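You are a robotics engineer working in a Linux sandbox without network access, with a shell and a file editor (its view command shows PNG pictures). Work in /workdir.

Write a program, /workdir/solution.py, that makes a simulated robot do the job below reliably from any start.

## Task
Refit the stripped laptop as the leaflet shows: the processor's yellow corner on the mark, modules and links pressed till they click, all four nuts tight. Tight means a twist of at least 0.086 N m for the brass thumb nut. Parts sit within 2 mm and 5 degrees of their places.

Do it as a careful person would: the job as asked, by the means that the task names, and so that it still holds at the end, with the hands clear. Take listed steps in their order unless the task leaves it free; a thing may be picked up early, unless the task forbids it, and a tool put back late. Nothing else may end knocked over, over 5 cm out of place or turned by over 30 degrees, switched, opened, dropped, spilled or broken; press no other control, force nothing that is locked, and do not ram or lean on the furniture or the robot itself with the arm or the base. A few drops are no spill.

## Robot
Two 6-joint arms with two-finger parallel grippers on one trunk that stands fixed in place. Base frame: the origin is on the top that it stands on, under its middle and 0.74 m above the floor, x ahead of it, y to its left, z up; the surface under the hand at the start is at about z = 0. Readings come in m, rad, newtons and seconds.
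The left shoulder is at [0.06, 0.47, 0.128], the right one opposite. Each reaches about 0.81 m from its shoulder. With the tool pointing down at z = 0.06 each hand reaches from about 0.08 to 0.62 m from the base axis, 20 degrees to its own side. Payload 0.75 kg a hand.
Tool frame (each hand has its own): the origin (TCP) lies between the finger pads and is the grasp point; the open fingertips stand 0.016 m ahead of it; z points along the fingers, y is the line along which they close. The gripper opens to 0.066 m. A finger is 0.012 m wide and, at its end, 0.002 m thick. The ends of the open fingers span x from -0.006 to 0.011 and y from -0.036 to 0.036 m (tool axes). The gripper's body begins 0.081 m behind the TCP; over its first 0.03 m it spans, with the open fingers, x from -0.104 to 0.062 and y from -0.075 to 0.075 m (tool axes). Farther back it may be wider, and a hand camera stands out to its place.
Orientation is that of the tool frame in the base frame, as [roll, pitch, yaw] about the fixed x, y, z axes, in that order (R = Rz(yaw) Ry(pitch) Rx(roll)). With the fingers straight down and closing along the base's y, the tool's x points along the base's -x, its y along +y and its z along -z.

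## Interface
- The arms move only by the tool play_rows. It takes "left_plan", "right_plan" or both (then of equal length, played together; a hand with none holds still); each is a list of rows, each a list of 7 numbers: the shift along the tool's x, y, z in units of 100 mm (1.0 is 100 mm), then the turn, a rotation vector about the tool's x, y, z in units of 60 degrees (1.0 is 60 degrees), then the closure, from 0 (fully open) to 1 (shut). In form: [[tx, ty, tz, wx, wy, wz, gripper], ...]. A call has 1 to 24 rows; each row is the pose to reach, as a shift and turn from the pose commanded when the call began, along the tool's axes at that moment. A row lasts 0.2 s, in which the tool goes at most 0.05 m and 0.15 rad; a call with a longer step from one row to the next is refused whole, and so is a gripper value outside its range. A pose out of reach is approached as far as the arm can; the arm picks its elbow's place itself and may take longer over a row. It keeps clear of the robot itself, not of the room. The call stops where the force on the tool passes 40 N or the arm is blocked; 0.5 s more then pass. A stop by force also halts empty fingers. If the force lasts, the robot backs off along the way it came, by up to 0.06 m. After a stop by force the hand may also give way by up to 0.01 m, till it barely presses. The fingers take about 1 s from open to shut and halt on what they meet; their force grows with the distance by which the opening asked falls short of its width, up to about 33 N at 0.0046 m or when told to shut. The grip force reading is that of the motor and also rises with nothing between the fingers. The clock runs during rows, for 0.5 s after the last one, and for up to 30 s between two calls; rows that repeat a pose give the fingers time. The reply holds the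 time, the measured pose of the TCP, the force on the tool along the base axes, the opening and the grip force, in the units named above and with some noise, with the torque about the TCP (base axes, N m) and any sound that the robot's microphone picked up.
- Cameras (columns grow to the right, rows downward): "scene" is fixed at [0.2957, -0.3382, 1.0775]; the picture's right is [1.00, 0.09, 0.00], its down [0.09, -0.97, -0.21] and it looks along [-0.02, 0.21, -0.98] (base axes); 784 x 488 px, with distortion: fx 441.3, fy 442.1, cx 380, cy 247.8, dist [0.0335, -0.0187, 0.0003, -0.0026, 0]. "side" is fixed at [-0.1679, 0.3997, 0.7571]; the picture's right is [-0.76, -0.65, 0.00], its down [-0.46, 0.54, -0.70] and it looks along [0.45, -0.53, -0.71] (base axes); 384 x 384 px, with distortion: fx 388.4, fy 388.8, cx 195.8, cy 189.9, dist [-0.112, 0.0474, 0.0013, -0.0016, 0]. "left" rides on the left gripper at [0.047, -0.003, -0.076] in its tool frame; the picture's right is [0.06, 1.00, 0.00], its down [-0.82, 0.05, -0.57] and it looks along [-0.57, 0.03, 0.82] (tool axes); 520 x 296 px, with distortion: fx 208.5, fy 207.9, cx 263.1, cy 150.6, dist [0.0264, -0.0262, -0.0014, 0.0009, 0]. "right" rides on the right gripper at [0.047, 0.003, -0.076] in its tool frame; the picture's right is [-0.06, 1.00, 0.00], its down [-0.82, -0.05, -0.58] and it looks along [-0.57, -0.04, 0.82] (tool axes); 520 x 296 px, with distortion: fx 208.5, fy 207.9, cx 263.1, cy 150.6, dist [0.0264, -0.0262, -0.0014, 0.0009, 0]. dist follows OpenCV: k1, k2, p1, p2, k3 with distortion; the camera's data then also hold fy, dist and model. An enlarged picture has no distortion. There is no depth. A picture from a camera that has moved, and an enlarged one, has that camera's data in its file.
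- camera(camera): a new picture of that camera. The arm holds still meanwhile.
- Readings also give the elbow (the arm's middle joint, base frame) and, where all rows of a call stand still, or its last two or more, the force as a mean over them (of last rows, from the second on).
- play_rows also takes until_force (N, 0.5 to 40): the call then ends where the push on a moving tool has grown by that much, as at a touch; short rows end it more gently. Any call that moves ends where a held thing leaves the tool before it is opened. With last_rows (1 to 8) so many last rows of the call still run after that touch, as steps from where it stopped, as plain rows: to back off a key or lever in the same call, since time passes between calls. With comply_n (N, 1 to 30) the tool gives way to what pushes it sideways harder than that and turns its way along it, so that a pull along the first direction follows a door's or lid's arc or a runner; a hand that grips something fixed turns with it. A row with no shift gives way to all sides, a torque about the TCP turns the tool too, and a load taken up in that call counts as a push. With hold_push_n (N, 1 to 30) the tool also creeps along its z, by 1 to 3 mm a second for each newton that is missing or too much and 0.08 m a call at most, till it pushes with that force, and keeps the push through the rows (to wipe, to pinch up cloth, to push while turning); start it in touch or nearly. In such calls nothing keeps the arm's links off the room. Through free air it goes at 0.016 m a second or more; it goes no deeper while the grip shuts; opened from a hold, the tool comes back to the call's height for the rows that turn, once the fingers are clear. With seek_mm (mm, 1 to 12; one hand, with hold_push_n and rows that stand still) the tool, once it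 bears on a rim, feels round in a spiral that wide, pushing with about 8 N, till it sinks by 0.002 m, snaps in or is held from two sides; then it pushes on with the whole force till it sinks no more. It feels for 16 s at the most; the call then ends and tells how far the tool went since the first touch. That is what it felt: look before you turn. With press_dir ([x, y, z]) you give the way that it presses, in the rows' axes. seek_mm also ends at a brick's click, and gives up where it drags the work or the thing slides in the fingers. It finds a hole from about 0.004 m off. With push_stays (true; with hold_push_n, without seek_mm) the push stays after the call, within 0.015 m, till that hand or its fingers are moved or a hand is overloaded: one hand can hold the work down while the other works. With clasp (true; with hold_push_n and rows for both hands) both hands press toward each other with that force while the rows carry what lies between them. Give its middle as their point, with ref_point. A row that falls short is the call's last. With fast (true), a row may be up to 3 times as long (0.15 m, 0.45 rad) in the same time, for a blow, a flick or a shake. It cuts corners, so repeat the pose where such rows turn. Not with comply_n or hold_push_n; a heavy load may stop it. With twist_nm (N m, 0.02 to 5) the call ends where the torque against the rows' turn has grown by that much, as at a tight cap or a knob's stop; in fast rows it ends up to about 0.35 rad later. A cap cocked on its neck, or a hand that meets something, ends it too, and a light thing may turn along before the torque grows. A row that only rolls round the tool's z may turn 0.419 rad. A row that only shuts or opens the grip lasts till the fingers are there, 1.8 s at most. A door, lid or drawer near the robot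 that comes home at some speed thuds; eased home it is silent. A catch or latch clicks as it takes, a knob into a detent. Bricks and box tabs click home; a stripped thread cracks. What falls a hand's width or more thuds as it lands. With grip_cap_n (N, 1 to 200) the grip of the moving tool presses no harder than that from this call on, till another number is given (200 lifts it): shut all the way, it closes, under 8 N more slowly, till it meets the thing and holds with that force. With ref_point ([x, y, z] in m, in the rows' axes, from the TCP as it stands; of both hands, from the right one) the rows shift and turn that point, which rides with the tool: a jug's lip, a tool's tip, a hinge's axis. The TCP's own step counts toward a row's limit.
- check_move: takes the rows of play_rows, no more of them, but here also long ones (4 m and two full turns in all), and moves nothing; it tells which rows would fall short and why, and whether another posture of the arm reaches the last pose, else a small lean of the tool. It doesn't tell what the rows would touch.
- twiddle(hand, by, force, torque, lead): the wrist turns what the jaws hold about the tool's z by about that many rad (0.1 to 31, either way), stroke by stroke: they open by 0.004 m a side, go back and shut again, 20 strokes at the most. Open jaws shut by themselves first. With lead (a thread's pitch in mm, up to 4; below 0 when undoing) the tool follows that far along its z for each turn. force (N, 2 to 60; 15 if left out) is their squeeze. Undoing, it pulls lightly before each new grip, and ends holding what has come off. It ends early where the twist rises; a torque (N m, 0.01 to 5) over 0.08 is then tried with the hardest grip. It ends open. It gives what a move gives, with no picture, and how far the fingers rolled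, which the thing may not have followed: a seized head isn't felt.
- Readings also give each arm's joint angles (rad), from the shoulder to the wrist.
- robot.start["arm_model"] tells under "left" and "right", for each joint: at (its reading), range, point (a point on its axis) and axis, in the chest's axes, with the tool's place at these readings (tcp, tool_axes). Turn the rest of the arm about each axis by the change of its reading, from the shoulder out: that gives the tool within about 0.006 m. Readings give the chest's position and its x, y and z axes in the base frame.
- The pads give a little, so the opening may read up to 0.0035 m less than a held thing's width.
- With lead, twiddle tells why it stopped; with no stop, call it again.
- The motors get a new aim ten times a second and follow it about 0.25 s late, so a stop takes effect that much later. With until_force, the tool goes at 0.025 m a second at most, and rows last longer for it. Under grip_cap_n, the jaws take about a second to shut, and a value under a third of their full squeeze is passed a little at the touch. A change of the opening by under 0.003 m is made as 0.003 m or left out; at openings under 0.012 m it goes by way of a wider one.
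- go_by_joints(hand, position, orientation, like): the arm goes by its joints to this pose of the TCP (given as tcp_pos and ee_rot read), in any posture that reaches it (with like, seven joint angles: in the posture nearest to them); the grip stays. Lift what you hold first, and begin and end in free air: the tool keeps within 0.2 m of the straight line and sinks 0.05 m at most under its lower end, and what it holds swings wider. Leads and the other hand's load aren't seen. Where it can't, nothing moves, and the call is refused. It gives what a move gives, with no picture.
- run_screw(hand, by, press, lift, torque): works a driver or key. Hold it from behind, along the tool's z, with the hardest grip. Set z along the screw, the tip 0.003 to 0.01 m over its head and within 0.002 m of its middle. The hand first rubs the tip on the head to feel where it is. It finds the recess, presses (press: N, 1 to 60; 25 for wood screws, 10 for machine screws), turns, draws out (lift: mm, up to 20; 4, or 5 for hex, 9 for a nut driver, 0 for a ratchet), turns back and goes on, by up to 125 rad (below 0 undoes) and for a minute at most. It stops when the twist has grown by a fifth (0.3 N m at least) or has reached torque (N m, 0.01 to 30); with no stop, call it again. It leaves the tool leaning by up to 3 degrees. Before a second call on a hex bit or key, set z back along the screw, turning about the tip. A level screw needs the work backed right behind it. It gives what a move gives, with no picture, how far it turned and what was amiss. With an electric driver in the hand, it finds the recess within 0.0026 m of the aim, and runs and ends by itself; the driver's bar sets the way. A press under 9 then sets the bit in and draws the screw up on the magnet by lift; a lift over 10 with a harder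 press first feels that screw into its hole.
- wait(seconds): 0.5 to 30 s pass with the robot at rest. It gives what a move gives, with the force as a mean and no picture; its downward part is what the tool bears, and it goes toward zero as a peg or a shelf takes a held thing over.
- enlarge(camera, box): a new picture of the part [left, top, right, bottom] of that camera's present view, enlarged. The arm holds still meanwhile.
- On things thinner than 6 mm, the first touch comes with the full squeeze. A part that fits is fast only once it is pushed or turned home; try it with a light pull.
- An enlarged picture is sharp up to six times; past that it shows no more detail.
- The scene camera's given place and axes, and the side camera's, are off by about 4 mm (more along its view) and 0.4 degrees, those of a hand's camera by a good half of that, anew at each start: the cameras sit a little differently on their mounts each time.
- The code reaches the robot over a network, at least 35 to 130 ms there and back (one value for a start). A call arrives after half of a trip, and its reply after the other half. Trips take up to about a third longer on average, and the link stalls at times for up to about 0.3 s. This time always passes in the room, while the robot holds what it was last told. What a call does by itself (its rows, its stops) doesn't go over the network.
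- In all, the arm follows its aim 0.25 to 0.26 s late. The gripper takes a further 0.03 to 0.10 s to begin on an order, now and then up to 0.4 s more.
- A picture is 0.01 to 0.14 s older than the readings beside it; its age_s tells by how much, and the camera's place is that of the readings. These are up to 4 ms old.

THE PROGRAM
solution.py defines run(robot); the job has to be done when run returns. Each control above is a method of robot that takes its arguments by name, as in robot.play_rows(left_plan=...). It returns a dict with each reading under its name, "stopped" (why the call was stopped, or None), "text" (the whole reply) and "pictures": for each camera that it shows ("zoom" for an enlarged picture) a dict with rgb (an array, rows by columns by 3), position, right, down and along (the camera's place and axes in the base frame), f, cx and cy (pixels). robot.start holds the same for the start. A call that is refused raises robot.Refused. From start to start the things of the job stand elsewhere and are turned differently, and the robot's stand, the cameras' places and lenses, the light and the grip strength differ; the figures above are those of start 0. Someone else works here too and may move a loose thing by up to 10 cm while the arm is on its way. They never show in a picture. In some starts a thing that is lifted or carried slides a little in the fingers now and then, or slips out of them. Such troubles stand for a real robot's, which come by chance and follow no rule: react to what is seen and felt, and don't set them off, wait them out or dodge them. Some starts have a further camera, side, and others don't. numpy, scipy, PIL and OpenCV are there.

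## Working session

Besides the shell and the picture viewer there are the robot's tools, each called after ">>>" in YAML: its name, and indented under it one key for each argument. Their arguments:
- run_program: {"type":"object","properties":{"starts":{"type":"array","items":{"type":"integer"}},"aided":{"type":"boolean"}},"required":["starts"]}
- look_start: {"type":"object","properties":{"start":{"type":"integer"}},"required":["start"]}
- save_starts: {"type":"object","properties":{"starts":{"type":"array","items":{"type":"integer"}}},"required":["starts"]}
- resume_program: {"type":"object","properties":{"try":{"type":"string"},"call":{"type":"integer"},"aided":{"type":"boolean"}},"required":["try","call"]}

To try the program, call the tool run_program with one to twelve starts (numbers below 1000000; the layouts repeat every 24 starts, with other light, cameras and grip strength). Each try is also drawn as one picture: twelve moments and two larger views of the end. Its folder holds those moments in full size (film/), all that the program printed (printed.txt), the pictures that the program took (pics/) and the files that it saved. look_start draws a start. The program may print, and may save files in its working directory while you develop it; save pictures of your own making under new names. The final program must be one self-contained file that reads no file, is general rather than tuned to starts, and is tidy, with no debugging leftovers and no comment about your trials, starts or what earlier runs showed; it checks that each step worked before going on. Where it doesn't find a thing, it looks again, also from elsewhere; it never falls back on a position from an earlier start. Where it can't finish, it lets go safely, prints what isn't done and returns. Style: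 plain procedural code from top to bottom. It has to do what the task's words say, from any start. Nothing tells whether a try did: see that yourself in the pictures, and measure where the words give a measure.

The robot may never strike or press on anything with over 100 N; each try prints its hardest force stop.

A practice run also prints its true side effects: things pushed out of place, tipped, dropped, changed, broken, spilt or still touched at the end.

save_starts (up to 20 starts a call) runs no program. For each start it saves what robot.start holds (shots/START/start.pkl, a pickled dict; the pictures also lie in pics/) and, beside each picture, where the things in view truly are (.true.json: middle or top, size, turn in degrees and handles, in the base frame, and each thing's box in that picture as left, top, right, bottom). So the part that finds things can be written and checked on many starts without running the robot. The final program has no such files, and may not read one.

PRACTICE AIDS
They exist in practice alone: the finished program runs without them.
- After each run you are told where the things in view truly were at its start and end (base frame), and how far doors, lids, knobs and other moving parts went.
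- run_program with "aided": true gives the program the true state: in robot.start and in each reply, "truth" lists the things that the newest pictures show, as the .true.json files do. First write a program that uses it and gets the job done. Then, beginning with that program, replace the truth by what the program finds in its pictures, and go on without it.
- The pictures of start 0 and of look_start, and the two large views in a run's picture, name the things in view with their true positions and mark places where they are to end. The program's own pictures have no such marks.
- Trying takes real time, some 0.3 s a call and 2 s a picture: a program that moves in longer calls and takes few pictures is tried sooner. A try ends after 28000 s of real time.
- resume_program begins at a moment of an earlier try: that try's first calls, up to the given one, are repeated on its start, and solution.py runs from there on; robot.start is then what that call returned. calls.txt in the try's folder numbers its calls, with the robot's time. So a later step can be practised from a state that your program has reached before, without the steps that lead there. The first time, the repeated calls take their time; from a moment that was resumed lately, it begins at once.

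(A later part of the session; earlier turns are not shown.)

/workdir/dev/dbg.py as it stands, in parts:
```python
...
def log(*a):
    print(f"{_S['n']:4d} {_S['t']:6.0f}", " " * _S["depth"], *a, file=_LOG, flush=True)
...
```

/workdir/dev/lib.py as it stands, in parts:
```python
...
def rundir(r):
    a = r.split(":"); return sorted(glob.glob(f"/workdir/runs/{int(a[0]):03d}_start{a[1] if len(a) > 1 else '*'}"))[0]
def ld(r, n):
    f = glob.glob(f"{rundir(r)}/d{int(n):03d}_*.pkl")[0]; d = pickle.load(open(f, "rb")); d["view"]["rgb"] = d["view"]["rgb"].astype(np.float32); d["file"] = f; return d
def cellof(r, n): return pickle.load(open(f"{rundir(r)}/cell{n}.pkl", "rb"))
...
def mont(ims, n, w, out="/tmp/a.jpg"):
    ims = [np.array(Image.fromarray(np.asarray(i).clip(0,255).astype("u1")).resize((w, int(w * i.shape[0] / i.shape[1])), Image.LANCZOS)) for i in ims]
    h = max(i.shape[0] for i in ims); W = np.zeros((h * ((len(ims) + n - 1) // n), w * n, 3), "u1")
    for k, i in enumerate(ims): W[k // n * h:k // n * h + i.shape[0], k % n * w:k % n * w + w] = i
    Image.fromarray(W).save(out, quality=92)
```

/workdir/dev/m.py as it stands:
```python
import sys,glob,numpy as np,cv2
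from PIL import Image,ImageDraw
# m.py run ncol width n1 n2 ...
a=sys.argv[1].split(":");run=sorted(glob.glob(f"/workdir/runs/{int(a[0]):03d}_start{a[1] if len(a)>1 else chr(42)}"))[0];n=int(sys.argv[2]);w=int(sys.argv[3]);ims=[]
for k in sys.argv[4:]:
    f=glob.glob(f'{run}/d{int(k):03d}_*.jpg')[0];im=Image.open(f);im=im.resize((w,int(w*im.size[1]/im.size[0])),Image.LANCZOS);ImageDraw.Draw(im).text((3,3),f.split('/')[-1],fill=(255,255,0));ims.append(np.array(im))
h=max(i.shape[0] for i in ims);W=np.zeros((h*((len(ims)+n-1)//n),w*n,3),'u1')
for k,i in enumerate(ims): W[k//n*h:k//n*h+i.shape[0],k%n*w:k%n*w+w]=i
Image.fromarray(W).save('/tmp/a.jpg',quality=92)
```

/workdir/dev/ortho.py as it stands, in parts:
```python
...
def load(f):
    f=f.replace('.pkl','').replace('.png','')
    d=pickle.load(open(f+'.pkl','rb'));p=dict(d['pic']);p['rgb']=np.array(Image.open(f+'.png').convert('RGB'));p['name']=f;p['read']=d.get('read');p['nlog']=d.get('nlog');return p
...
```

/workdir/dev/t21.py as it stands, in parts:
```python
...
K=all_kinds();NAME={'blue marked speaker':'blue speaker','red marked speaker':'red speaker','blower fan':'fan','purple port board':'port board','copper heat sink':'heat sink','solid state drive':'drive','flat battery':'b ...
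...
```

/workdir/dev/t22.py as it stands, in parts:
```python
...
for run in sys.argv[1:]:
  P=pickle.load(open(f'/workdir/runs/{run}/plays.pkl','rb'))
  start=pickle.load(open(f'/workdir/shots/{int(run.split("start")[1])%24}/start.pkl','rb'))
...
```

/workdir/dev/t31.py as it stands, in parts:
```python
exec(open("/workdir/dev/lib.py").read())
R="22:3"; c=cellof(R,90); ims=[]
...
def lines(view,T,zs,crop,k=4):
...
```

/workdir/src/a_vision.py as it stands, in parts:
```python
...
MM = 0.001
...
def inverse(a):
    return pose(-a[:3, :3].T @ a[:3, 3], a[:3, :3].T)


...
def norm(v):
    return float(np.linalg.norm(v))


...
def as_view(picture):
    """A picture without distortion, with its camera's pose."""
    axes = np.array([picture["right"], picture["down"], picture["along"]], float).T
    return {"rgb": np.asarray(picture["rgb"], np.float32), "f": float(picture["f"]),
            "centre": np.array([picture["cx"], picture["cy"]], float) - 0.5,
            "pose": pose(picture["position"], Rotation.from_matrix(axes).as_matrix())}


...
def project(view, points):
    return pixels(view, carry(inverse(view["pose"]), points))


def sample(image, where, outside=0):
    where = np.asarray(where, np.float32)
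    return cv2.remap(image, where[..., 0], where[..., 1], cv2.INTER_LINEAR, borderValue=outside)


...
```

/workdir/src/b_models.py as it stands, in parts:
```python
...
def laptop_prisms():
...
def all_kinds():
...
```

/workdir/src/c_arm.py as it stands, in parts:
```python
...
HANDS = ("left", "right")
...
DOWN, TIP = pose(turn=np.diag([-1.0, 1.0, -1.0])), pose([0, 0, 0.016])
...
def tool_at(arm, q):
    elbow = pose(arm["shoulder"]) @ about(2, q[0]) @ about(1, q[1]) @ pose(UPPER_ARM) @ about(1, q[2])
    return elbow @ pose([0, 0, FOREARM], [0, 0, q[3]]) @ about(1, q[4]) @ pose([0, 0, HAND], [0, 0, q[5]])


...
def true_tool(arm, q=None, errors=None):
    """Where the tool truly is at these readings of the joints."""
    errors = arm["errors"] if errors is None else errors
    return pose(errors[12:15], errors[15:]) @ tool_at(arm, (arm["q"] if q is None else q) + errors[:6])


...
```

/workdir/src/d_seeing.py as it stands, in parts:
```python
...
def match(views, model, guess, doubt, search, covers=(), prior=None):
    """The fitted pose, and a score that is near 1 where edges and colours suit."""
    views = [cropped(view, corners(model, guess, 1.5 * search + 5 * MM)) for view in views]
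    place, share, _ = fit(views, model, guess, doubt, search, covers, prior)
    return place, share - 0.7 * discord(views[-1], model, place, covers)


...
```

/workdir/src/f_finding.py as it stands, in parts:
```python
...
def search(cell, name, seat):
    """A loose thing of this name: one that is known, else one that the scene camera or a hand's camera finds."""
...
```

View /tmp/a.jpg

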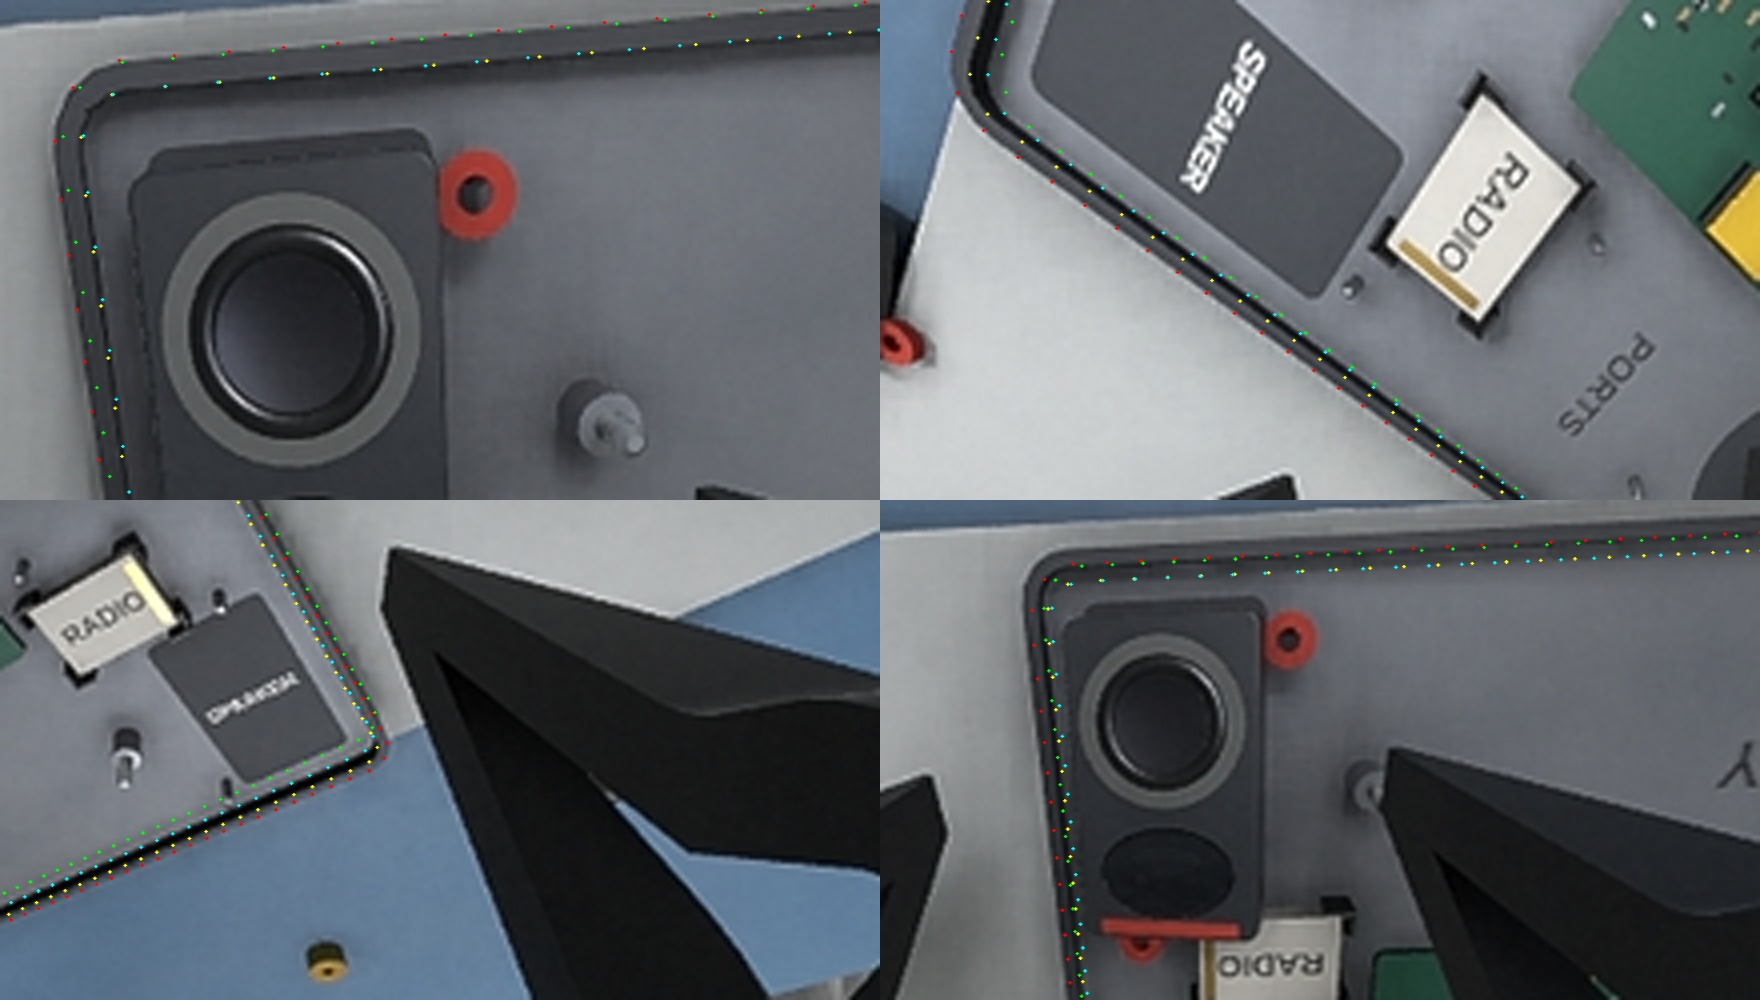

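```bash
cd /workdir; grep -v -E "opening|travel|^ +[0-9]+ +[0-9]+       " runs/022_start14/log.txt | cut -c1-210 | sed -n '/===== nut/,/===== red link/p' | head -70
```

```text
  93    127  ===== nut 3
  94    127   plan nut [-103.7 -147.6 12.4 h95.7 t0.1] left lean 20 cost 2.8 final False open 31 hold [ 3.4 -1.9 19. ] goal [-35.0 -70.0 30.0 h140.0 t0.0] 5s
  98    138    recognise nut [-104.0 -145.4 3.3 h100.0 t0.0] s0.81 d [ 2.2  0.  -9.1][-0.  -0.1  4.3] d021_rnut
  98    138    recognise topplednut [-103.1 -145.1 -0.0 h-176.9 t0.0] s0.18 d [  2.4  -0.8 -12.4][-0.1 -0.  87.4] d022_rtopplednut
  98    138   spot -> True
  99    138   plan nut [-104.0 -145.4 3.3 h100.0 t0.0] left lean 0 cost 1.9 final True open 31 hold [ 0.  0. 19.] goal [-101.0 -70.0 36.6 h0.0 t0.0] 1s
 102    141    match nut [-103.9 -145.3 0.2 h99.9 t0.1] s0.69 d [ 0.1 -0.  -3.1][ 0.   0.  -0.1] d023_nut
 108    147    steer True 5 off [-0.7  0.1 -0.6] rot [-0.1 -0.  -0.1] F [ 0.2 -0.5  1.8]
 110    151   take -> True
 113    157     learn left True share 0.85 tip moved [ 0.2 -0.3  0.1][0.  0.1 0.1] d024_learn
 114    157     match nut [-103.5 -71.7 45.1 h-119.4 t1.1] s0.60 d [ 0.2 -0.3 -0.1][-0.1 -0.1 -0.1] d025_nut
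 122    164     steer True 8 off [ 0.4 -0.2 -0.4] rot [-0.1  0.1 -0. ] F [ 0.3 -1.6  1.2]
 125    166     lower 3 off [ 0.7 -0.9 -0.9] rot [-0.1  0.4  0. ] F [-0.5 -0.7  7.4]
 125    166    put -> True
 126    170    roll 2.75 None q6 2.742 twist -0.01 tip [-97.8 -72.   37.3] lead [ 8.6 -0.6 -5.7  0.8  3.1  8. ] F [0.8 0.1 4.6] 13.9
 128    171    pull off [-0.3  0.5 -3.8] rot [ 0.  -0.1 -0. ] F [ 1.9 -4.5 -1.2]
 129    172   thread_on -> True
 132    179    roll -2.75 None q6 -2.743 twist -0.01 tip [-99.2 -73.9  34.7] lead [  3.1 -10.   -7.1  -2.3   2.7  -6.8] F [-1.3  1.5 -0.4] 21.8
 138    184    steer True 6 off [1.  0.5 0.8] rot [-0.1 -0.1 -0. ] F [-1.3  0.7 -0.1]
 139    186   tighten -> False
 140    186   truth [218.  74.  24.] z[0.014, 0.034] yaw -62.0 tilt 90
 141    187   roll -2.7451598826068193 None q6 -2.748 twist -0.02 tip [-100.1  -68.4   36.9] lead [  1.  -11.4 -12.   -2.    4.9   3.3] F [ 0.5 -0.7  0.7] 0.0
 142    187   truth [218.  74.  24.] z[0.014, 0.034] yaw -62.0 tilt 90 []
 143    188   roll -2.7411598826068193 None q6 -2.747 twist -0.03 tip [-100.1  -68.5   36.8] lead [  2.  -11.  -13.   -4.    6.2   6.2] F [ 0.4  1.1 -0.7] 0.0
 144    188   truth [218.  74.  24.] z[0.014, 0.034] yaw -62.0 tilt 90 []
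 145    189   roll -2.7371598826068193 None q6 -2.737 twist -0.01 tip [-99.7 -69.5  37.1] lead [  2.2 -10.6 -12.7   1.    5.5   0.1] F [-0.6  1.3  0.8] 0.0
 146    189   truth [218.  74.  24.] z[0.014, 0.034] yaw -62.0 tilt 90 []
 147    190   roll -2.7331598826068193 None q6 -2.737 twist 0.0 tip [-99.7 -69.5  37.1] lead [  2.2 -10.6 -12.7   1.    5.5   4.1] F [-0.4 -0.2  0. ] 0.0
 148    190   truth [218.  74.  24.] z[0.014, 0.034] yaw -62.0 tilt 90 []
 149    191   roll -2.7291598826068193 None q6 -2.737 twist 0.05 tip [-99.8 -68.7  36.8] lead [  2.6 -11.8 -11.7  -3.9   5.4   7.8] F [-0.5  0.8  0.1] 0.0
 150    191   truth [218.  74.  24.] z[0.014, 0.034] yaw -62.0 tilt 90 []
 151    192   roll -2.7251598826068193 None q6 -2.726 twist -0.01 tip [-99.6 -69.7  37. ] lead [  2.6 -11.  -12.4   1.2   5.2   0.5] F [-0.6  1.1 -0.3] 0.0
 152    192   truth [218.  74.  24.] z[0.014, 0.034] yaw -62.0 tilt 90 []
 153    193   roll -2.7211598826068193 None q6 -2.726 twist 0.0 tip [-99.9 -68.7  36.9] lead [  2.5 -11.6 -11.7  -3.7   4.8   4.6] F [ 0.  -0.3 -0.5] 0.0
 154    193   truth [218.  74.  24.] z[0.014, 0.034] yaw -62.0 tilt 90 []
 155    194   roll -2.7171598826068193 None q6 -2.726 twist 0.05 tip [-99.8 -68.8  36.9] lead [  2.7 -11.7 -11.4  -3.7   4.7   8.9] F [0.4 2.2 0.1] 0.0
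 156    194   truth [218.  74.  24.] z[0.014, 0.034] yaw -62.0 tilt 90 []
 157    195   roll -2.7131598826068193 None q6 -2.725 twist 0.02 tip [-99.8 -68.8  37. ] lead [  2.7 -11.6 -11.3  -3.7   4.4  11.9] F [ 0.9 -0.1  0.2] 0.0
 158    195   truth [218.  74.  24.] z[0.014, 0.034] yaw -62.0 tilt 90 []
 159    196   roll -2.7091598826068193 None q6 -2.712 twist 0.03 tip [-99.5 -69.7  37.3] lead [  2.8 -11.7 -10.1   0.9   2.2   2.9] F [ 0.5 -0.9 -0.3] 0.0
 160    196   truth [218.  74.  24.] z[0.014, 0.034] yaw -62.0 tilt 90 []
 161    196   roll -2.6971598826068193 None q6 -2.701 twist 0.04 tip [-99.7 -69.   37.1] lead [  2.8 -10.8 -12.2  -2.5   5.7   4.3] F [-0.6  1.3  0.5] 0.0
 162    196   truth [218.  74.  24.] z[0.014, 0.034] yaw -62.0 tilt 90 []
 163    198   roll -2.6851598826068193 None q6 -2.686 twist 0.03 tip [-99.3 -68.8  37.1] lead [  3.2 -11.4 -11.2  -3.8   6.6   1.3] F [ 0.2  0.2 -0.4] 0.0
 164    198   truth [218.  74.  24.] z[0.014, 0.034] yaw -62.0 tilt 90 []
 165    199   roll -2.6731598826068192 None q6 -2.679 twist 0.0 tip [-100.2  -69.2   37.1] lead [  3.  -10.7 -12.4  -3.1   3.2   5.8] F [-0.1 -1.   1.2] 0.0
 166    199   truth [218.  74.  24.] z[0.014, 0.034] yaw -62.0 tilt 90 []
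 167    200   roll -2.6611598826068192 None q6 -2.663 twist 0.02 tip [-100.   -69.2   37.1] lead [  3.1 -11.6 -11.   -3.    2.2   1.9] F [-0.1 -0.6  0.1] 0.0
 168    200   truth [218.  74.  24.] z[0.014, 0.034] yaw -62.0 tilt 90 []
 169    200   roll -2.6491598826068192 None q6 -2.655 twist 0.02 tip [-99.6 -69.   37.1] lead [  3.2 -10.9 -12.1  -3.3   6.    6.1] F [ 1.2 -2.3  1.6] 0.0
 170    200   truth [218.  74.  24.] z[0.014, 0.034] yaw -62.0 tilt 90 []
 171    202   roll -2.637159882606819 None q6 -2.632 twist 0.0 tip [-99.3 -69.6  37.1] lead [  2.3 -11.6 -11.    2.    4.8  -5. ] F [ 0.2 -0.3  0.4] 0.0
 172    202   truth [218.  74.  24.] z[0.014, 0.034] yaw -62.0 tilt 90 []
 173    203   roll -2.625159882606819 None q6 -2.628 twist -0.01 tip [-100.8  -69.7   37.1] lead [  3.  -11.3 -11.4  -1.8  -1.4   3.3] F [-0.1  3.1 -1.6] 0.0
 174    203   truth [218.  74.  24.] z[0.014, 0.034] yaw -62.0 tilt 90 []
 175    204   roll -2.613159882606819 None q6 -2.617 twist 0.0 tip [-100.3  -69.5   37.1] lead [  3.5 -12.  -10.2  -3.1  -0.4   3.4] F [-0.8  0.5  0.6] 0.0
 176    204   truth [218.  74.  24.] z[0.014, 0.034] yaw -62.0 tilt 90 []
 177    204   roll -2.601159882606819 None q6 -2.606 twist -0.01 tip [-100.   -69.3   36.8] lead [  3.1 -10.8 -13.4  -2.6   5.7   4.7] F [ 0.2 -0.1  0.3] 0.0
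 178    204   truth [218.  74.  24.] z[0.014, 0.034] yaw -62.0 tilt 90 []
 179    205   roll -2.589159882606819 None q6 -2.595 twist -0.01 tip [-99.3 -68.9  36.9] lead [  2.8 -11.9 -11.2  -2.3   6.5   6.3] F [ 0.6 -1.5  1.2] 0.0
 180    205   truth [218.  74.  24.] z[0.014, 0.034] yaw -62.0 tilt 90 []
 181    206   roll -2.577159882606819 None q6 -2.577 twist 0.0 tip [-100.5  -69.4   36.9] lead [  2.8 -12.1 -10.9  -2.2  -0.    0.3] F [-0.1  1.1  0.6] 0.0
 182    206   truth [218.  74.  24.] z[0.014, 0.034] yaw -62.0 tilt 90 []
 183    207   roll -2.565159882606819 None q6 -2.567 twist 0.02 tip [-99.8 -68.8  36.8] lead [  2.  -11.3 -12.6  -1.8   6.4   2.2] F [ 0.2 -1.9 -0.5] 0.0
 184    207   truth [218.  74.  24.] z[0.014, 0.034] yaw -62.0 tilt 90 []
 185    208   roll -2.465159882606819 None q6 -2.466 twist -0.01 tip [-99.8 -68.9  36.8] lead [  1.8 -11.4 -12.4  -0.9   5.9   0.7] F [ 1.1 -2.6  0.9] 0.0
 186    208   truth [218.  74.  24.] z[0.014, 0.034] yaw -62.0 tilt 90 []
 187    209   roll -2.365159882606819 None q6 -2.367 twist 0.02 tip [-100.2  -69.3   36.6] lead [  3.1 -12.4 -11.4  -2.9   2.6   1.9] F [-0.4  1.5  0.1] 0.0
 188    209   truth [218.  74.  24.] z[0.014, 0.034] yaw -62.0 tilt 90 []
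 189    210   roll -2.265159882606819 None q6 -2.265 twist 0.0 tip [-100.1  -69.4   36.6] lead [  2.4 -12.5 -11.3  -0.9   2.9  -0.6] F [-1.4  0.7 -0.4] 0.0
```

```bash
cd /workdir; cat > dev/t32.py <<'E'
exec(open("/workdir/dev/lib.py").read())
R=sys.argv[1]; c=cellof(R,sys.argv[2]); P=pickle.load(open(rundir(R)+"/plays.pkl","rb"))
a,b=int(sys.argv[3]),int(sys.argv[4])
for n,t,h,st,q0,lead,aims,q,F,r in P:
    if a<=n<=b:
        arm=c["arms"][HANDS.index(h)]; L=inverse(c["laptop"])
        print(n,h[0],st[-1],len(aims),"tip",(L@true_tool(arm,q)@TIP)[:3,3]/MM,"cmd",(L@true_tool(arm,aims[-1])@TIP)[:3,3]/MM,"lead",(aims[-1]-q)*1000,"F",F,f"q6 {q[5]:.2f}",r or "")
E
python dev/t32.py 22:14 93 112 139; python dev/m.py 022:14 2 780 24 25
```

```text
112 l move 1 tip [-103.6  -72.7   46.8] cmd [-100.3  -68.1   54.8] lead [  7.5  -6.7 -18.4  -2.    8.4  -0.7] F [-0.1  1.3 -0.1] q6 -2.75 
115 l steer 1 tip [-103.   -71.5   46.8] cmd [-99.1 -67.2  53. ] lead [  6.6  -2.9 -17.9  -2.4   3.9  -2.4] F [0.4 0.8 0.9] q6 -2.75 
116 l steer 1 tip [-102.2  -71.1   44.2] cmd [-97.8 -66.6  50.7] lead [  6.6  -4.8 -15.7  -2.8  -1.2  -4.1] F [-1.4  3.9 -0.8] q6 -2.75 
117 l steer 1 tip [-100.6  -69.9   43. ] cmd [-96.6 -66.   49.1] lead [  5.5  -5.5 -13.4  -2.4  -1.4  -5.8] F [-1.9  2.8  1. ] q6 -2.75 
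118 l steer 1 tip [-98.7 -68.6  42.8] cmd [-96.1 -66.   48.2] lead [  5.   -5.7 -10.1  -4.4   2.5  -2.2] F [ 0.  -0.7  1. ] q6 -2.76 
119 l steer 1 tip [-98.7 -68.6  42.7] cmd [-96.8 -66.8  47.6] lead [ 4.4 -6.1 -7.9 -5.2  3.5 -1.3] F [ 0.1 -0.3  1.9] q6 -2.76 
120 l steer 1 tip [-99.  -69.3  42.3] cmd [-97.5 -67.5  47.1] lead [ 3.1 -5.7 -8.4 -1.5  5.7 -5.1] F [-1.   2.1  0.4] q6 -2.75 
121 l steer 1 tip [-99.4 -69.6  41.8] cmd [-98.  -67.9  46.8] lead [ 2.4 -6.1 -8.3 -0.1  6.4 -5.3] F [ 0.3 -1.6  1.4] q6 -2.75 
122 l steer 1 tip [-100.   -69.9   41.2] cmd [-98.4 -68.2  46.7] lead [ 1.4 -6.9 -9.   1.4  7.1 -7.2] F [ 0.3 -1.6  1.2] q6 -2.75 
123 l lower 1 tip [-99.8 -69.8  40.7] cmd [-98.4 -68.2  44.2] lead [ 1.6 -3.1 -7.9  1.2  4.4 -7.1] F [ 1.  -1.5  1.5] q6 -2.75 
124 l lower 1 tip [-99.4 -69.7  38.1] cmd [-98.3 -68.2  41.7] lead [ 1.2 -3.4 -7.8  2.2  6.4 -8.2] F [ 1.6 -0.9  1.4] q6 -2.75 
125 l lower 1 tip [-99.3 -69.6  37.2] cmd [-98.3 -68.2  39.2] lead [ 1.1 -1.5 -5.   2.2  1.7 -8.4] F [-0.5 -0.7  7.4] q6 -2.75 
126 l roll 14 tip [-98.  -72.3  37.4] cmd [-98.3 -68.2  39.2] lead [ 8.6 -0.6 -5.7  0.8  3.1  8. ] F [0.8 0.1 4.6] q6 2.74 
127 l thread_on 2 tip [-97.9 -72.3  37.4] cmd [-96.6 -71.8  41.4] lead [ 0.5 -7.5 -2.5 -1.2  0.6 -4.1] F [ 0.8 -3.   8.8] q6 2.75 
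128 l move 1 tip [-98.4 -72.6  37.6] cmd [-94.5 -70.9  52. ] lead [  0.5 -24.1 -13.3  -0.8  10.4  -4.3] F [ 1.9 -4.5 -1.2] q6 2.75 
129 l thread_on 2 tip [-98.6 -72.8  37.2] cmd [-96.6 -71.8  41.4] lead [ 0.5 -7.1 -3.8  0.1 -1.2 -4.6] F [ 1.5 -3.2  6. ] q6 2.75 
130 l tighten 2 tip [-98.5 -72.8  37.2] cmd [-97.2 -72.3  41.2] lead [ 0.4 -8.2 -1.3 -0.9 -0.6  0.7] F [ 1.8 -3.5  7.8] q6 2.75 
131 l set_opening 3 tip [-98.8 -72.9  37.1] cmd [-97.2 -72.3  41.2] lead [ 0.4 -7.4 -3.  -0.8  0.3  0.6] F [ 0.2 -0.2  0.8] q6 2.75 
132 l roll 14 tip [-99.4 -74.2  34.8] cmd [-97.2 -72.3  41.2] lead [  3.1 -10.   -7.1  -2.3   2.7  -6.8] F [-1.3  1.5 -0.4] q6 -2.74 
133 l steer 1 tip [-101.   -72.1   34.9] cmd [-99.1 -68.4  43. ] lead [  6.6 -10.  -13.3  -1.5  10.5  -3.4] F [-0.1  1.   0.1] q6 -2.75 
134 l steer 1 tip [-101.8  -71.6   34.7] cmd [-99.2 -67.6  43.7] lead [  6.7 -11.  -15.1  -1.7  10.   -1. ] F [-0.8  1.7 -0.5] q6 -2.75 
135 l steer 1 tip [-103.1  -71.4   34.6] cmd [-98.9 -67.   44.6] lead [  5.7 -10.7 -19.2  -0.8   9.   -0.2] F [-1.4  2.8 -0.4] q6 -2.75 
136 l steer 1 tip [-103.4  -70.    36. ] cmd [-98.1 -66.5  45.5] lead [  3.  -10.7 -17.2  -1.3   2.5   1.1] F [-1.3  3.8 -1. ] q6 -2.75 
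137 l steer 1 tip [-102.2  -69.3   37.4] cmd [-97.1 -66.7  45.8] lead [  1.7  -9.9 -14.3  -1.7  -0.3   2.6] F [-0.3  2.8 -0.4] q6 -2.75 
138 l steer 1 tip [-101.7  -69.3   37.4] cmd [-96.6 -67.1  45.4] lead [  0.1 -10.9 -11.4  -0.5  -3.4  -2. ] F [-1.3  0.7 -0.1] q6 -2.75 
139 l set_opening 3 tip [-100.3  -68.7   37. ] cmd [-96.6 -67.1  45.4] lead [  1.  -11.4 -12.   -2.    4.9  -0.7] F [ 0.1 -0.4  0.6] q6 -2.75 
```

View /tmp/a.jpg

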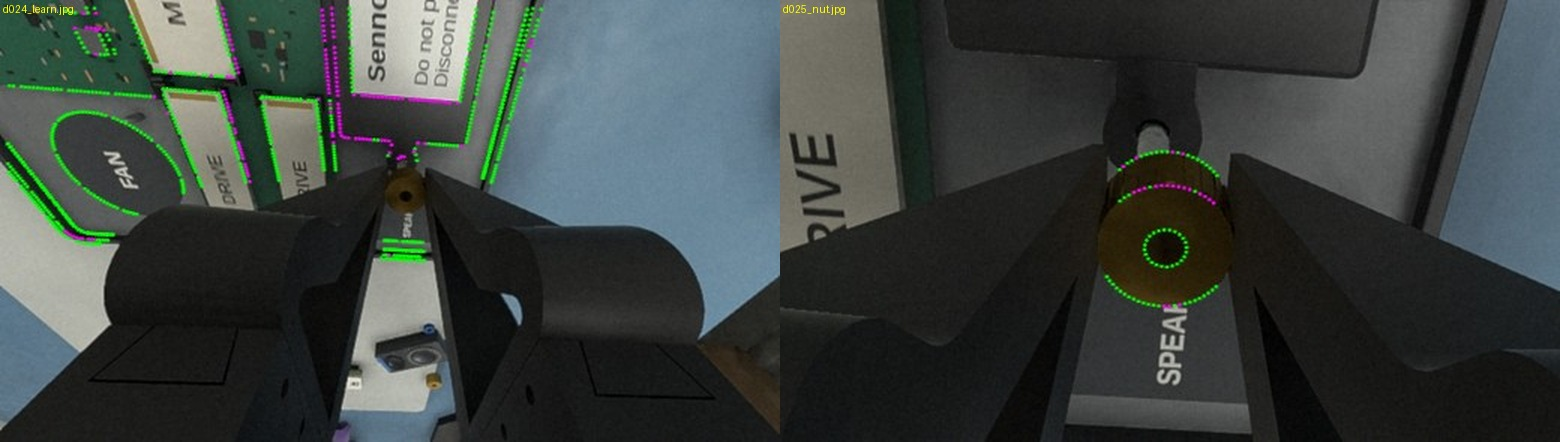

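```bash
cd /workdir; cat dev/t22.py; cd dev; for r in 022_start14 022_start2 022_start3; do python t22.py $r 2>&1 | head -20; done; head -12 ../runs/022_start14/calls.txt | cut -c1-260
```

```text
from lib import *
from scipy.optimize import least_squares
for run in sys.argv[1:]:
  P=pickle.load(open(f'/workdir/runs/{run}/plays.pkl','rb'))
  start=pickle.load(open(f'/workdir/shots/{int(run.split("start")[1])%24}/start.pkl','rb'))
  for h in HANDS:
    arm=new_arm(start,h);D=[]
    for p in P:
        if p[2]!=h: continue
        if p[9] or 'tighten' in p[3] : break
        if p[3] and p[3][-1] in('travel','steer','park'): D.append((p[6][-1],p[7],np.sign(p[7]-p[4])*(abs(p[7]-p[4])>0.002)))
        if p[0]>176 and 'start14' not in run: break
    def res(g):
        out=[]
        for c,q,s in D:
            lead=joints_at(arm,pose(g[:3],g[3:])@tool_at(arm,c))-q;lo,hi=friction_leads(arm,q)
            out.append((lead-(lo+hi)/2-s*(hi-lo)/2*0.7)*1000/np.array([1,3,2,1,1.5,1.5]))
        return np.ravel(out)
    r=least_squares(res,np.zeros(6),loss='soft_l1');G=pose(r.x[:3],r.x[3:]);T=read_tool(start,h)
    print(run,h,len(D),'rms before',res(np.zeros(6)).reshape(-1,6).std(0),'after',res(r.x).reshape(-1,6).std(0),res(r.x).reshape(-1,6).mean(0))
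    print('   cmd0',(G@T)[:3,3]*1000,Rotation.from_matrix((G@T)[:3,:3]).as_euler('xyz')*1000,'read',T[:3,3]*1000,np.array(start[h+'_ee_rot'])*1000)
022_start14 left 34 rms before [1.9 2.1 3.4 2.9 2.9 2.7] after [2.1 2.2 3.  2.8 2.9 2.7] [-0.1 -0.2 -1.  -0.5 -0.5  0.2]
   cmd0 [308.  322.6 334.4] [3129.   -11.4 3138.4] read [308.5 323.4 336.5] [ 3135.   -10. -3141.]
022_start14 right 20 rms before [1.7 3.8 2.4 2.1 2.4 2.9] after [1.5 3.7 2.2 1.9 2.2 2.9] [-0.  -1.  -0.6  0.1 -0.2 -0.7]
   cmd0 [ 396.  -469.9  204.1] [-3141.1   -10.1  3139.4] read [ 395.4 -469.4  203.7] [3140.  -12. 3142.]
022_start2 left 19 rms before [3.5 1.3 1.6 3.7 2.2 3.2] after [2.8 1.4 1.6 3.5 2.2 2.8] [-0.2  0.2 -0.1  0.  -0.2  0.5]
   cmd0 [357.7 261.2 245.1] [3127.4  -11.8 3135.3] read [357.4 261.1 246.7] [3133.  -11. 3138.]
022_start2 right 17 rms before [1.8 0.7 2.  2.7 1.8 3.1] after [2.1 0.6 2.1 2.5 1.9 3.3] [-0.2 -0.1 -0.2  0.5  0.5  0.7]
   cmd0 [347.8 -67.6 216.1] [-3125.8    -8.4 -3138.6] read [346.8 -66.6 217.1] [-3128.    -9. -3138.]
022_start3 left 10 rms before [2.2 1.2 1.4 2.6 2.6 3.1] after [2.1 1.2 1.4 2.5 2.3 3.2] [ 0.  -0.1  0.2  0.5  0.2 -0.1]
   cmd0 [310.7 281.4 281.8] [3129.5   -5.7 3140. ] read [310.5 280.1 282.8] [3134.   -7. 3140.]
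022_start3 right 43 rms before [2.5 1.7 2.  2.7 3.  2.6] after [2.4 1.7 2.  2.8 2.9 2.6] [-0.3 -0.3  0.  -0.1 -0.1 -0.1]
   cmd0 [ 392.8 -613.9  216. ] [ 3135.2   -25.1 -3134.6] read [ 393.8 -613.   215.9] [ 3133.   -25. -3133.]
1 2.0 s play_rows
2 2.8 s go_by_joints
3 4.6 s play_rows
4 5.5 s go_by_joints
5 5.6 s enlarge
6 6.4 s enlarge
7 6.6 s enlarge
8 6.8 s enlarge
9 7.0 s enlarge
10 7.2 s enlarge
11 7.4 s enlarge
12 7.5 s enlarge
```

```bash
cd /workdir; grep -v -E "opening|travel|^ +[0-9]+ +[0-9]+       [a-z]+ \[" runs/022_start2/log.txt | cut -c1-190 | sed -n '/===== port/,$p' | head -42; echo; grep -E "RESULT|REPLY" runs/022_start5/log.txt | cut -c1-190 | head -12
```

```text
 190    242  ===== port board 0
 192    244   park left
 194    248   park right
 203    248   survey 0s d040_survey
 204    253      REPLY play_rows None {'left hand out of reach, approached as far as the arm can': "row 7 (row 7: the arm would meet the robot's body; short by 0.02 m and 0.105 rad)"}
 205    254   park left
 206    256      REPLY play_rows stopped in row 7 (right hand): the force on the tool passed its limit at 45 N (the readings are from after the stop); the commanded pose is now the measured 
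 207    256   park right
 216    256   survey 0s d041_survey
 218    261   park left
 220    264   park right
 229    264   survey 1s d042_survey
 230    268      REPLY play_rows None {'left hand out of reach, approached as far as the arm can': "row 7 (row 7: the arm would meet the robot's body; short by 0.017 m and 0.087 rad)"}
 231    269   park left
 232    271      REPLY play_rows stopped in row 7 (right hand): the force on the tool passed its limit at 44 N (the readings are from after the stop); the commanded pose is now the measured 
 233    272   park right
 242    272   survey 1s d043_survey
 244    277   park left
 246    279   park right
 255    279   survey 0s d044_survey
 256    284      REPLY play_rows None {'left hand out of reach, approached as far as the arm can': "row 7 (row 7: the arm would meet the robot's body; short by 0.016 m and 0.087 rad)"}
 257    284   park left
 258    286      REPLY play_rows stopped in row 6 (right hand): the force on the tool passed its limit at 40 N (the readings are from after the stop); the commanded pose is now the measured 
 259    287   park right
 268    287   survey 0s d045_survey
 270    292   park left
 272    294   park right
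 281    294   survey 0s d046_survey
 282    298      REPLY play_rows None {'left hand out of reach, approached as far as the arm can': "row 7 (row 7: the arm would meet the robot's body; short by 0.02 m and 0.105 rad)"}
 283    299   park left
 284    301      REPLY play_rows stopped in row 6 (right hand): the force on the tool passed its limit at 40 N (the readings are from after the stop); the commanded pose is now the measured 
 285    302   park right
 294    302   survey 0s d047_survey
 296    307   park left
 298    309   park right
 307    309   survey 1s d048_survey
 308    314      REPLY play_rows None {'left hand out of reach, approached as far as the arm can': "row 7 (row 7: the arm would meet the robot's body; short by 0.018 m and 0.087 rad)"}
 309    314  Traceback (most recent call last):
  File "solution.py", line 1518, in run
    try: _run(_Proxy(robot))
         ~~~~^^^^^^^^^^^^^^^
  File "solution.py", line 1395, in run

  71    110  RESULT blue speaker 0 True [-138.4 -75.7 17.3 h-0.3 t1.3] truth [233.  93.  23.] z[0.017, 0.029] yaw -90.0 tilt 0
 108    148  RESULT red speaker 0 True [138.2 -76.0 17.5 h-0.4 t1.4] truth [ 233. -175.   23.] z[0.017, 0.029] yaw -90.0 tilt 0
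 146    187  RESULT fan 0 True [-119.3 66.1 16.9 h0.0 t0.3] truth [372.  79.  23.] z[0.017, 0.029] yaw -90.0 tilt 0
 159    202      REPLY play_rows None {'left hand out of reach, approached as far as the arm can': "row 7 (row 7: the arm would meet the robot's body; short by 0.006 m and 0.035 rad)"}
 161    205      REPLY play_rows stopped in row 7 (right hand): the force on the tool passed its limit at 42 N (the readings are from after the stop); the commanded pose is now the measured 
 570    558  RESULT fan 1 False None None
 584    575      REPLY play_rows None {'left hand out of reach, approached as far as the arm can': "row 7 (row 7: the arm would meet the robot's body; short by 0.007 m and 0.035 rad)"}
 586    578      REPLY play_rows stopped in row 8 (right hand): the force on the tool passed its limit at 44 N (the readings are from after the stop); the commanded pose is now the measured 
 608    590      REPLY play_rows None {'left hand out of reach, approached as far as the arm can': "row 7 (row 7: the arm would meet the robot's body; short by 0.01 m and 0.052 rad)"}
 610    593      REPLY play_rows stopped in row 7 (right hand): the force on the tool passed its limit at 43 N (the readings are from after the stop); the commanded pose is now the measured 
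 632    606      REPLY play_rows None {'left hand out of reach, approached as far as the arm can': "row 7 (row 7: the arm would meet the robot's body; short by 0.007 m and 0.035 rad)"}
 634    609      REPLY play_rows stopped in row 6 (right hand): the force on the tool passed its limit at 40 N (the readings are from after the stop); the commanded pose is now the measured 
```

```bash
cd /workdir; sed -n 3,24p runs/022_start2/log.txt | cut -c1-100; sed -n '/===== fan 1/,$p' runs/022_start5/log.txt | head -12 | cut -c1-200; grep -n "fan \[" runs/022_start5/log.txt | head -3;  python - <<'E'
exec(open("/workdir/dev/lib.py").read())
ims=[]
for R,n in (("22:2",40),("22:5",1)):
    v=ld(R,n)["view"]; m=v["rgb"].sum(2)>0; r=np.flatnonzero(m.any(1)); c=np.flatnonzero(m.any(0))
    ims.append(v["rgb"][r[0]:r[-1],c[0]:c[-1]])
mont(ims,2,800)
E
```

```text
  14      8  laptop [305.6 -41.8   0. ] -89.63095566026298 2s
  14      8  survey 23s d001_survey
  14      8      battery [-300.2 164.3 7.8 h-0.1 t0.2]
  14      8      redspeaker [208.0 -111.1 8.4 h177.6 t0.1]
  14      8      memorymodule [-330.4 88.5 14.5 h-0.0 t0.5]
  14      8      redlink [406.7 -80.9 2.9 h-118.9 t0.0]
  14      8      fan [-231.9 87.7 8.7 h0.0 t0.1]
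  14      8      bluespeaker [-299.0 -136.3 8.1 h178.8 t9.1]
  14      8      radiocard [-331.3 -35.0 11.4 h0.0 t0.1]
  14      8      nut [-129.8 -235.0 9.8 h91.2 t0.0]
  14      8      memorymodule [-330.3 26.2 14.5 h-0.0 t0.3]
  14      8      heatsink [0.0 146.7 9.1 h0.0 t0.0]
  14      8      topplednut [291.1 -0.0 13.0 h178.2 t12.4]
  14      8      drive [240.3 168.8 14.2 h-0.1 t0.2]
  14      8      nut [275.2 -102.8 11.5 h95.0 t0.0]
  14      8      nut [46.3 -177.6 9.6 h90.3 t0.1]
  14      8      drive [356.3 169.4 11.5 h-1.3 t0.1]
  14      8      fan [232.3 88.6 6.4 h0.0 t0.1]
  14      8      processor [316.5 78.1 9.9 h-0.1 t0.1]
  14      8      yellowlink [378.7 194.1 3.5 h156.6 t0.1]
  16     38   travel None off [-0.9  1.6 -3.9] rot [-0.6 -0.3 -0.3] F [ 1.6 -2.6 -1.9]
  17     38   learn left True share 0.90 tip moved [-1.8 -2.   3.8][ 0.4 -1.2  2.9] d002_learn
 146    187  ===== fan 1
 148    193   park left
 150    194   park right
 158    194   survey 4s d033_survey
 159    202      REPLY play_rows None {'left hand out of reach, approached as far as the arm can': "row 7 (row 7: the arm would meet the robot's body; short by 0.006 m and 0.035 rad)"}
 160    203   park left
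 161    205      REPLY play_rows stopped in row 7 (right hand): the force on the tool passed its limit at 42 N (the readings are from after the stop); the commanded pose is now the measured one {'righ
 162    206   park right
 170    206   survey 4s d034_survey
 170    206       fan [445.7 5.3 2.5 h-95.0 t9.2]
 171    206   plan fan [445.7 5.3 2.5 h-95.0 t9.2] right lean 10 cost 0.4 final True open 66 hold [-0.   2.9 20.2] goal [120.0 66.0 17.0 h0.0 t0.0] 0s
 173    216    travel None off [-1.3 -0.  -2. ] rot [-0.3  0.   0.1] F [ 1.7 -0.7  1.7]
5:  13      8      fan [-235.6 142.5 7.3 h-55.9 t0.0]
94: 109    148   plan fan [-235.6 142.5 7.3 h-55.9 t0.0] left lean 0 cost 0.4 final True open 66 hold [ 0.   8.4 20. ] goal [-120.0 66.0 17.0 h0.0 t0.0] 0s
98: 115    159    recognise fan [-231.8 141.4 8.6 h-55.9 t0.2] s0.69 d [3.  2.5 1.4][-0.1  0.2  0. ] d026_rfan
```

View /tmp/a.jpg

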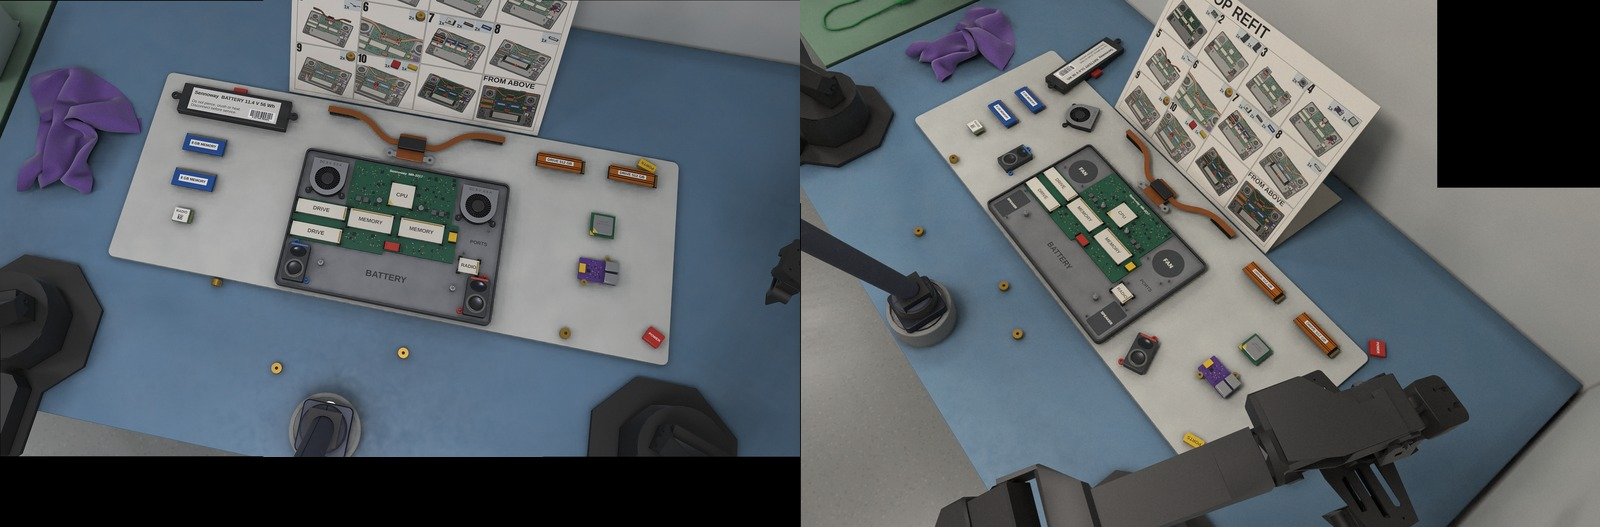

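```bash
cd /workdir
python - <<'E'
exec(open("/workdir/dev/lib.py").read())
for s in range(24):
    st=pickle.load(open(f"/workdir/shots/{s}/start.pkl","rb")); v=as_view(st["pictures"]["scene"])
    p=project(v,np.array([(0.12,y,0) for y in np.linspace(-.3,.3,30)])); c=np.median(sample(v["rgb"],p[None])[0],axis=0)
    print(s,c.astype(int),(v["pose"][:3,3]*100).round().astype(int),end=" | ")
E
cat > dev/t33.py <<'E'
# gather learn views of run 022 with covers and bench additions -> /tmp/views.pkl
exec(open("/workdir/dev/lib.py").read())
import re
out=[]; K={n.replace(" ",""):n for n in all_kinds()}
for R,last in (("22:3",330),("22:2",190),("22:5",146),("22:14",125)):
    D=rundir(R); lines=open(D+"/log.txt").read().split("\n")
    cells=sorted(int(f.split("cell")[1][:-4]) for f in glob.glob(D+"/cell*.pkl"))
    for i,l in enumerate(lines):
        m=re.match(r"\s*(\d+)\s+\d+\s+learn (\w+) .* d(\d+)_learn",l)
        if not m or int(m[1])>last: continue
        n=int(m[1]); d=ld(R,m[3]); c=cellof(R,max([k for k in cells if k<n] or [cells[0]]))
        if norm(d["T"][:3,3]-c["laptop"][:3,3])>1e-6: tips=True
        else: tips=False
        cov=[]
        m2=re.search(r"match (\w+) .* d(\d+)_",lines[i+1])
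        if m2: cov=[(K[m2[1]],ld(R,m2[2])["T"])]
        d["view"]["rgb"]=d["view"]["rgb"].astype("u1")
        out.append(dict(run=R,n=n,pic=int(m[3]),hand=m[2],view=d["view"],L=c["laptop"],tips=tips,covers=cov,added=c["prisms"][len(laptop_prisms()):],arm={k:v for k,v in c["arms"][HANDS.index(m[2])].items() if k in("shoulder","eye","errors","side")}))
pickle.dump(out,open("/tmp/views.pkl","wb")); print(len(out))
E
python dev/t33.py
```

```text
0 [ 91 114 130] [ 30 -34 108] | 1 [110 134 152] [ -6 -24 105] | 2 [ 91 114 138] [ -3  -7 107] | 3 [ 88 116 146] [ -8 -29 110] | 4 [ 82 105 127] [16 82 40] | 5 [ 98 121 141] [ -4 -52  94] | 6 [ 83 108 130] [ -2 -13 105] | 7 [105 129 146] [  6 -11 113] | 8 [ 78  97 109] [-26  57  55] | 9 [ 77 103 123] [ 2 46 89] | 10 [ 93 122 150] [ -5 -43 138] | 11 [ 89 110 127] [ 14   0 109] | 12 [ 91 111 126] [  9 -15 112] | 13 [ 97 124 149] [-11 -40 142] | 14 [113 141 158] [  0  10 107] | 15 [ 74  97 114] [-30  55  63] | 16 [ 94 118 136] [ -8 -28 105] | 17 [ 80 108 138] [-18  45  84] | 18 [ 75 105 134] [-1 52 87] | 19 [ 90 115 130] [  6  -7 110] | 20 [ 87 110 130] [  8 -23 109] | 21 [104 125 139] [ 13  -4 113] | 22 [ 86 109 131] [-11  -6 108] | 23 [ 90 118 150] [-11 -38 136] | 76
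```

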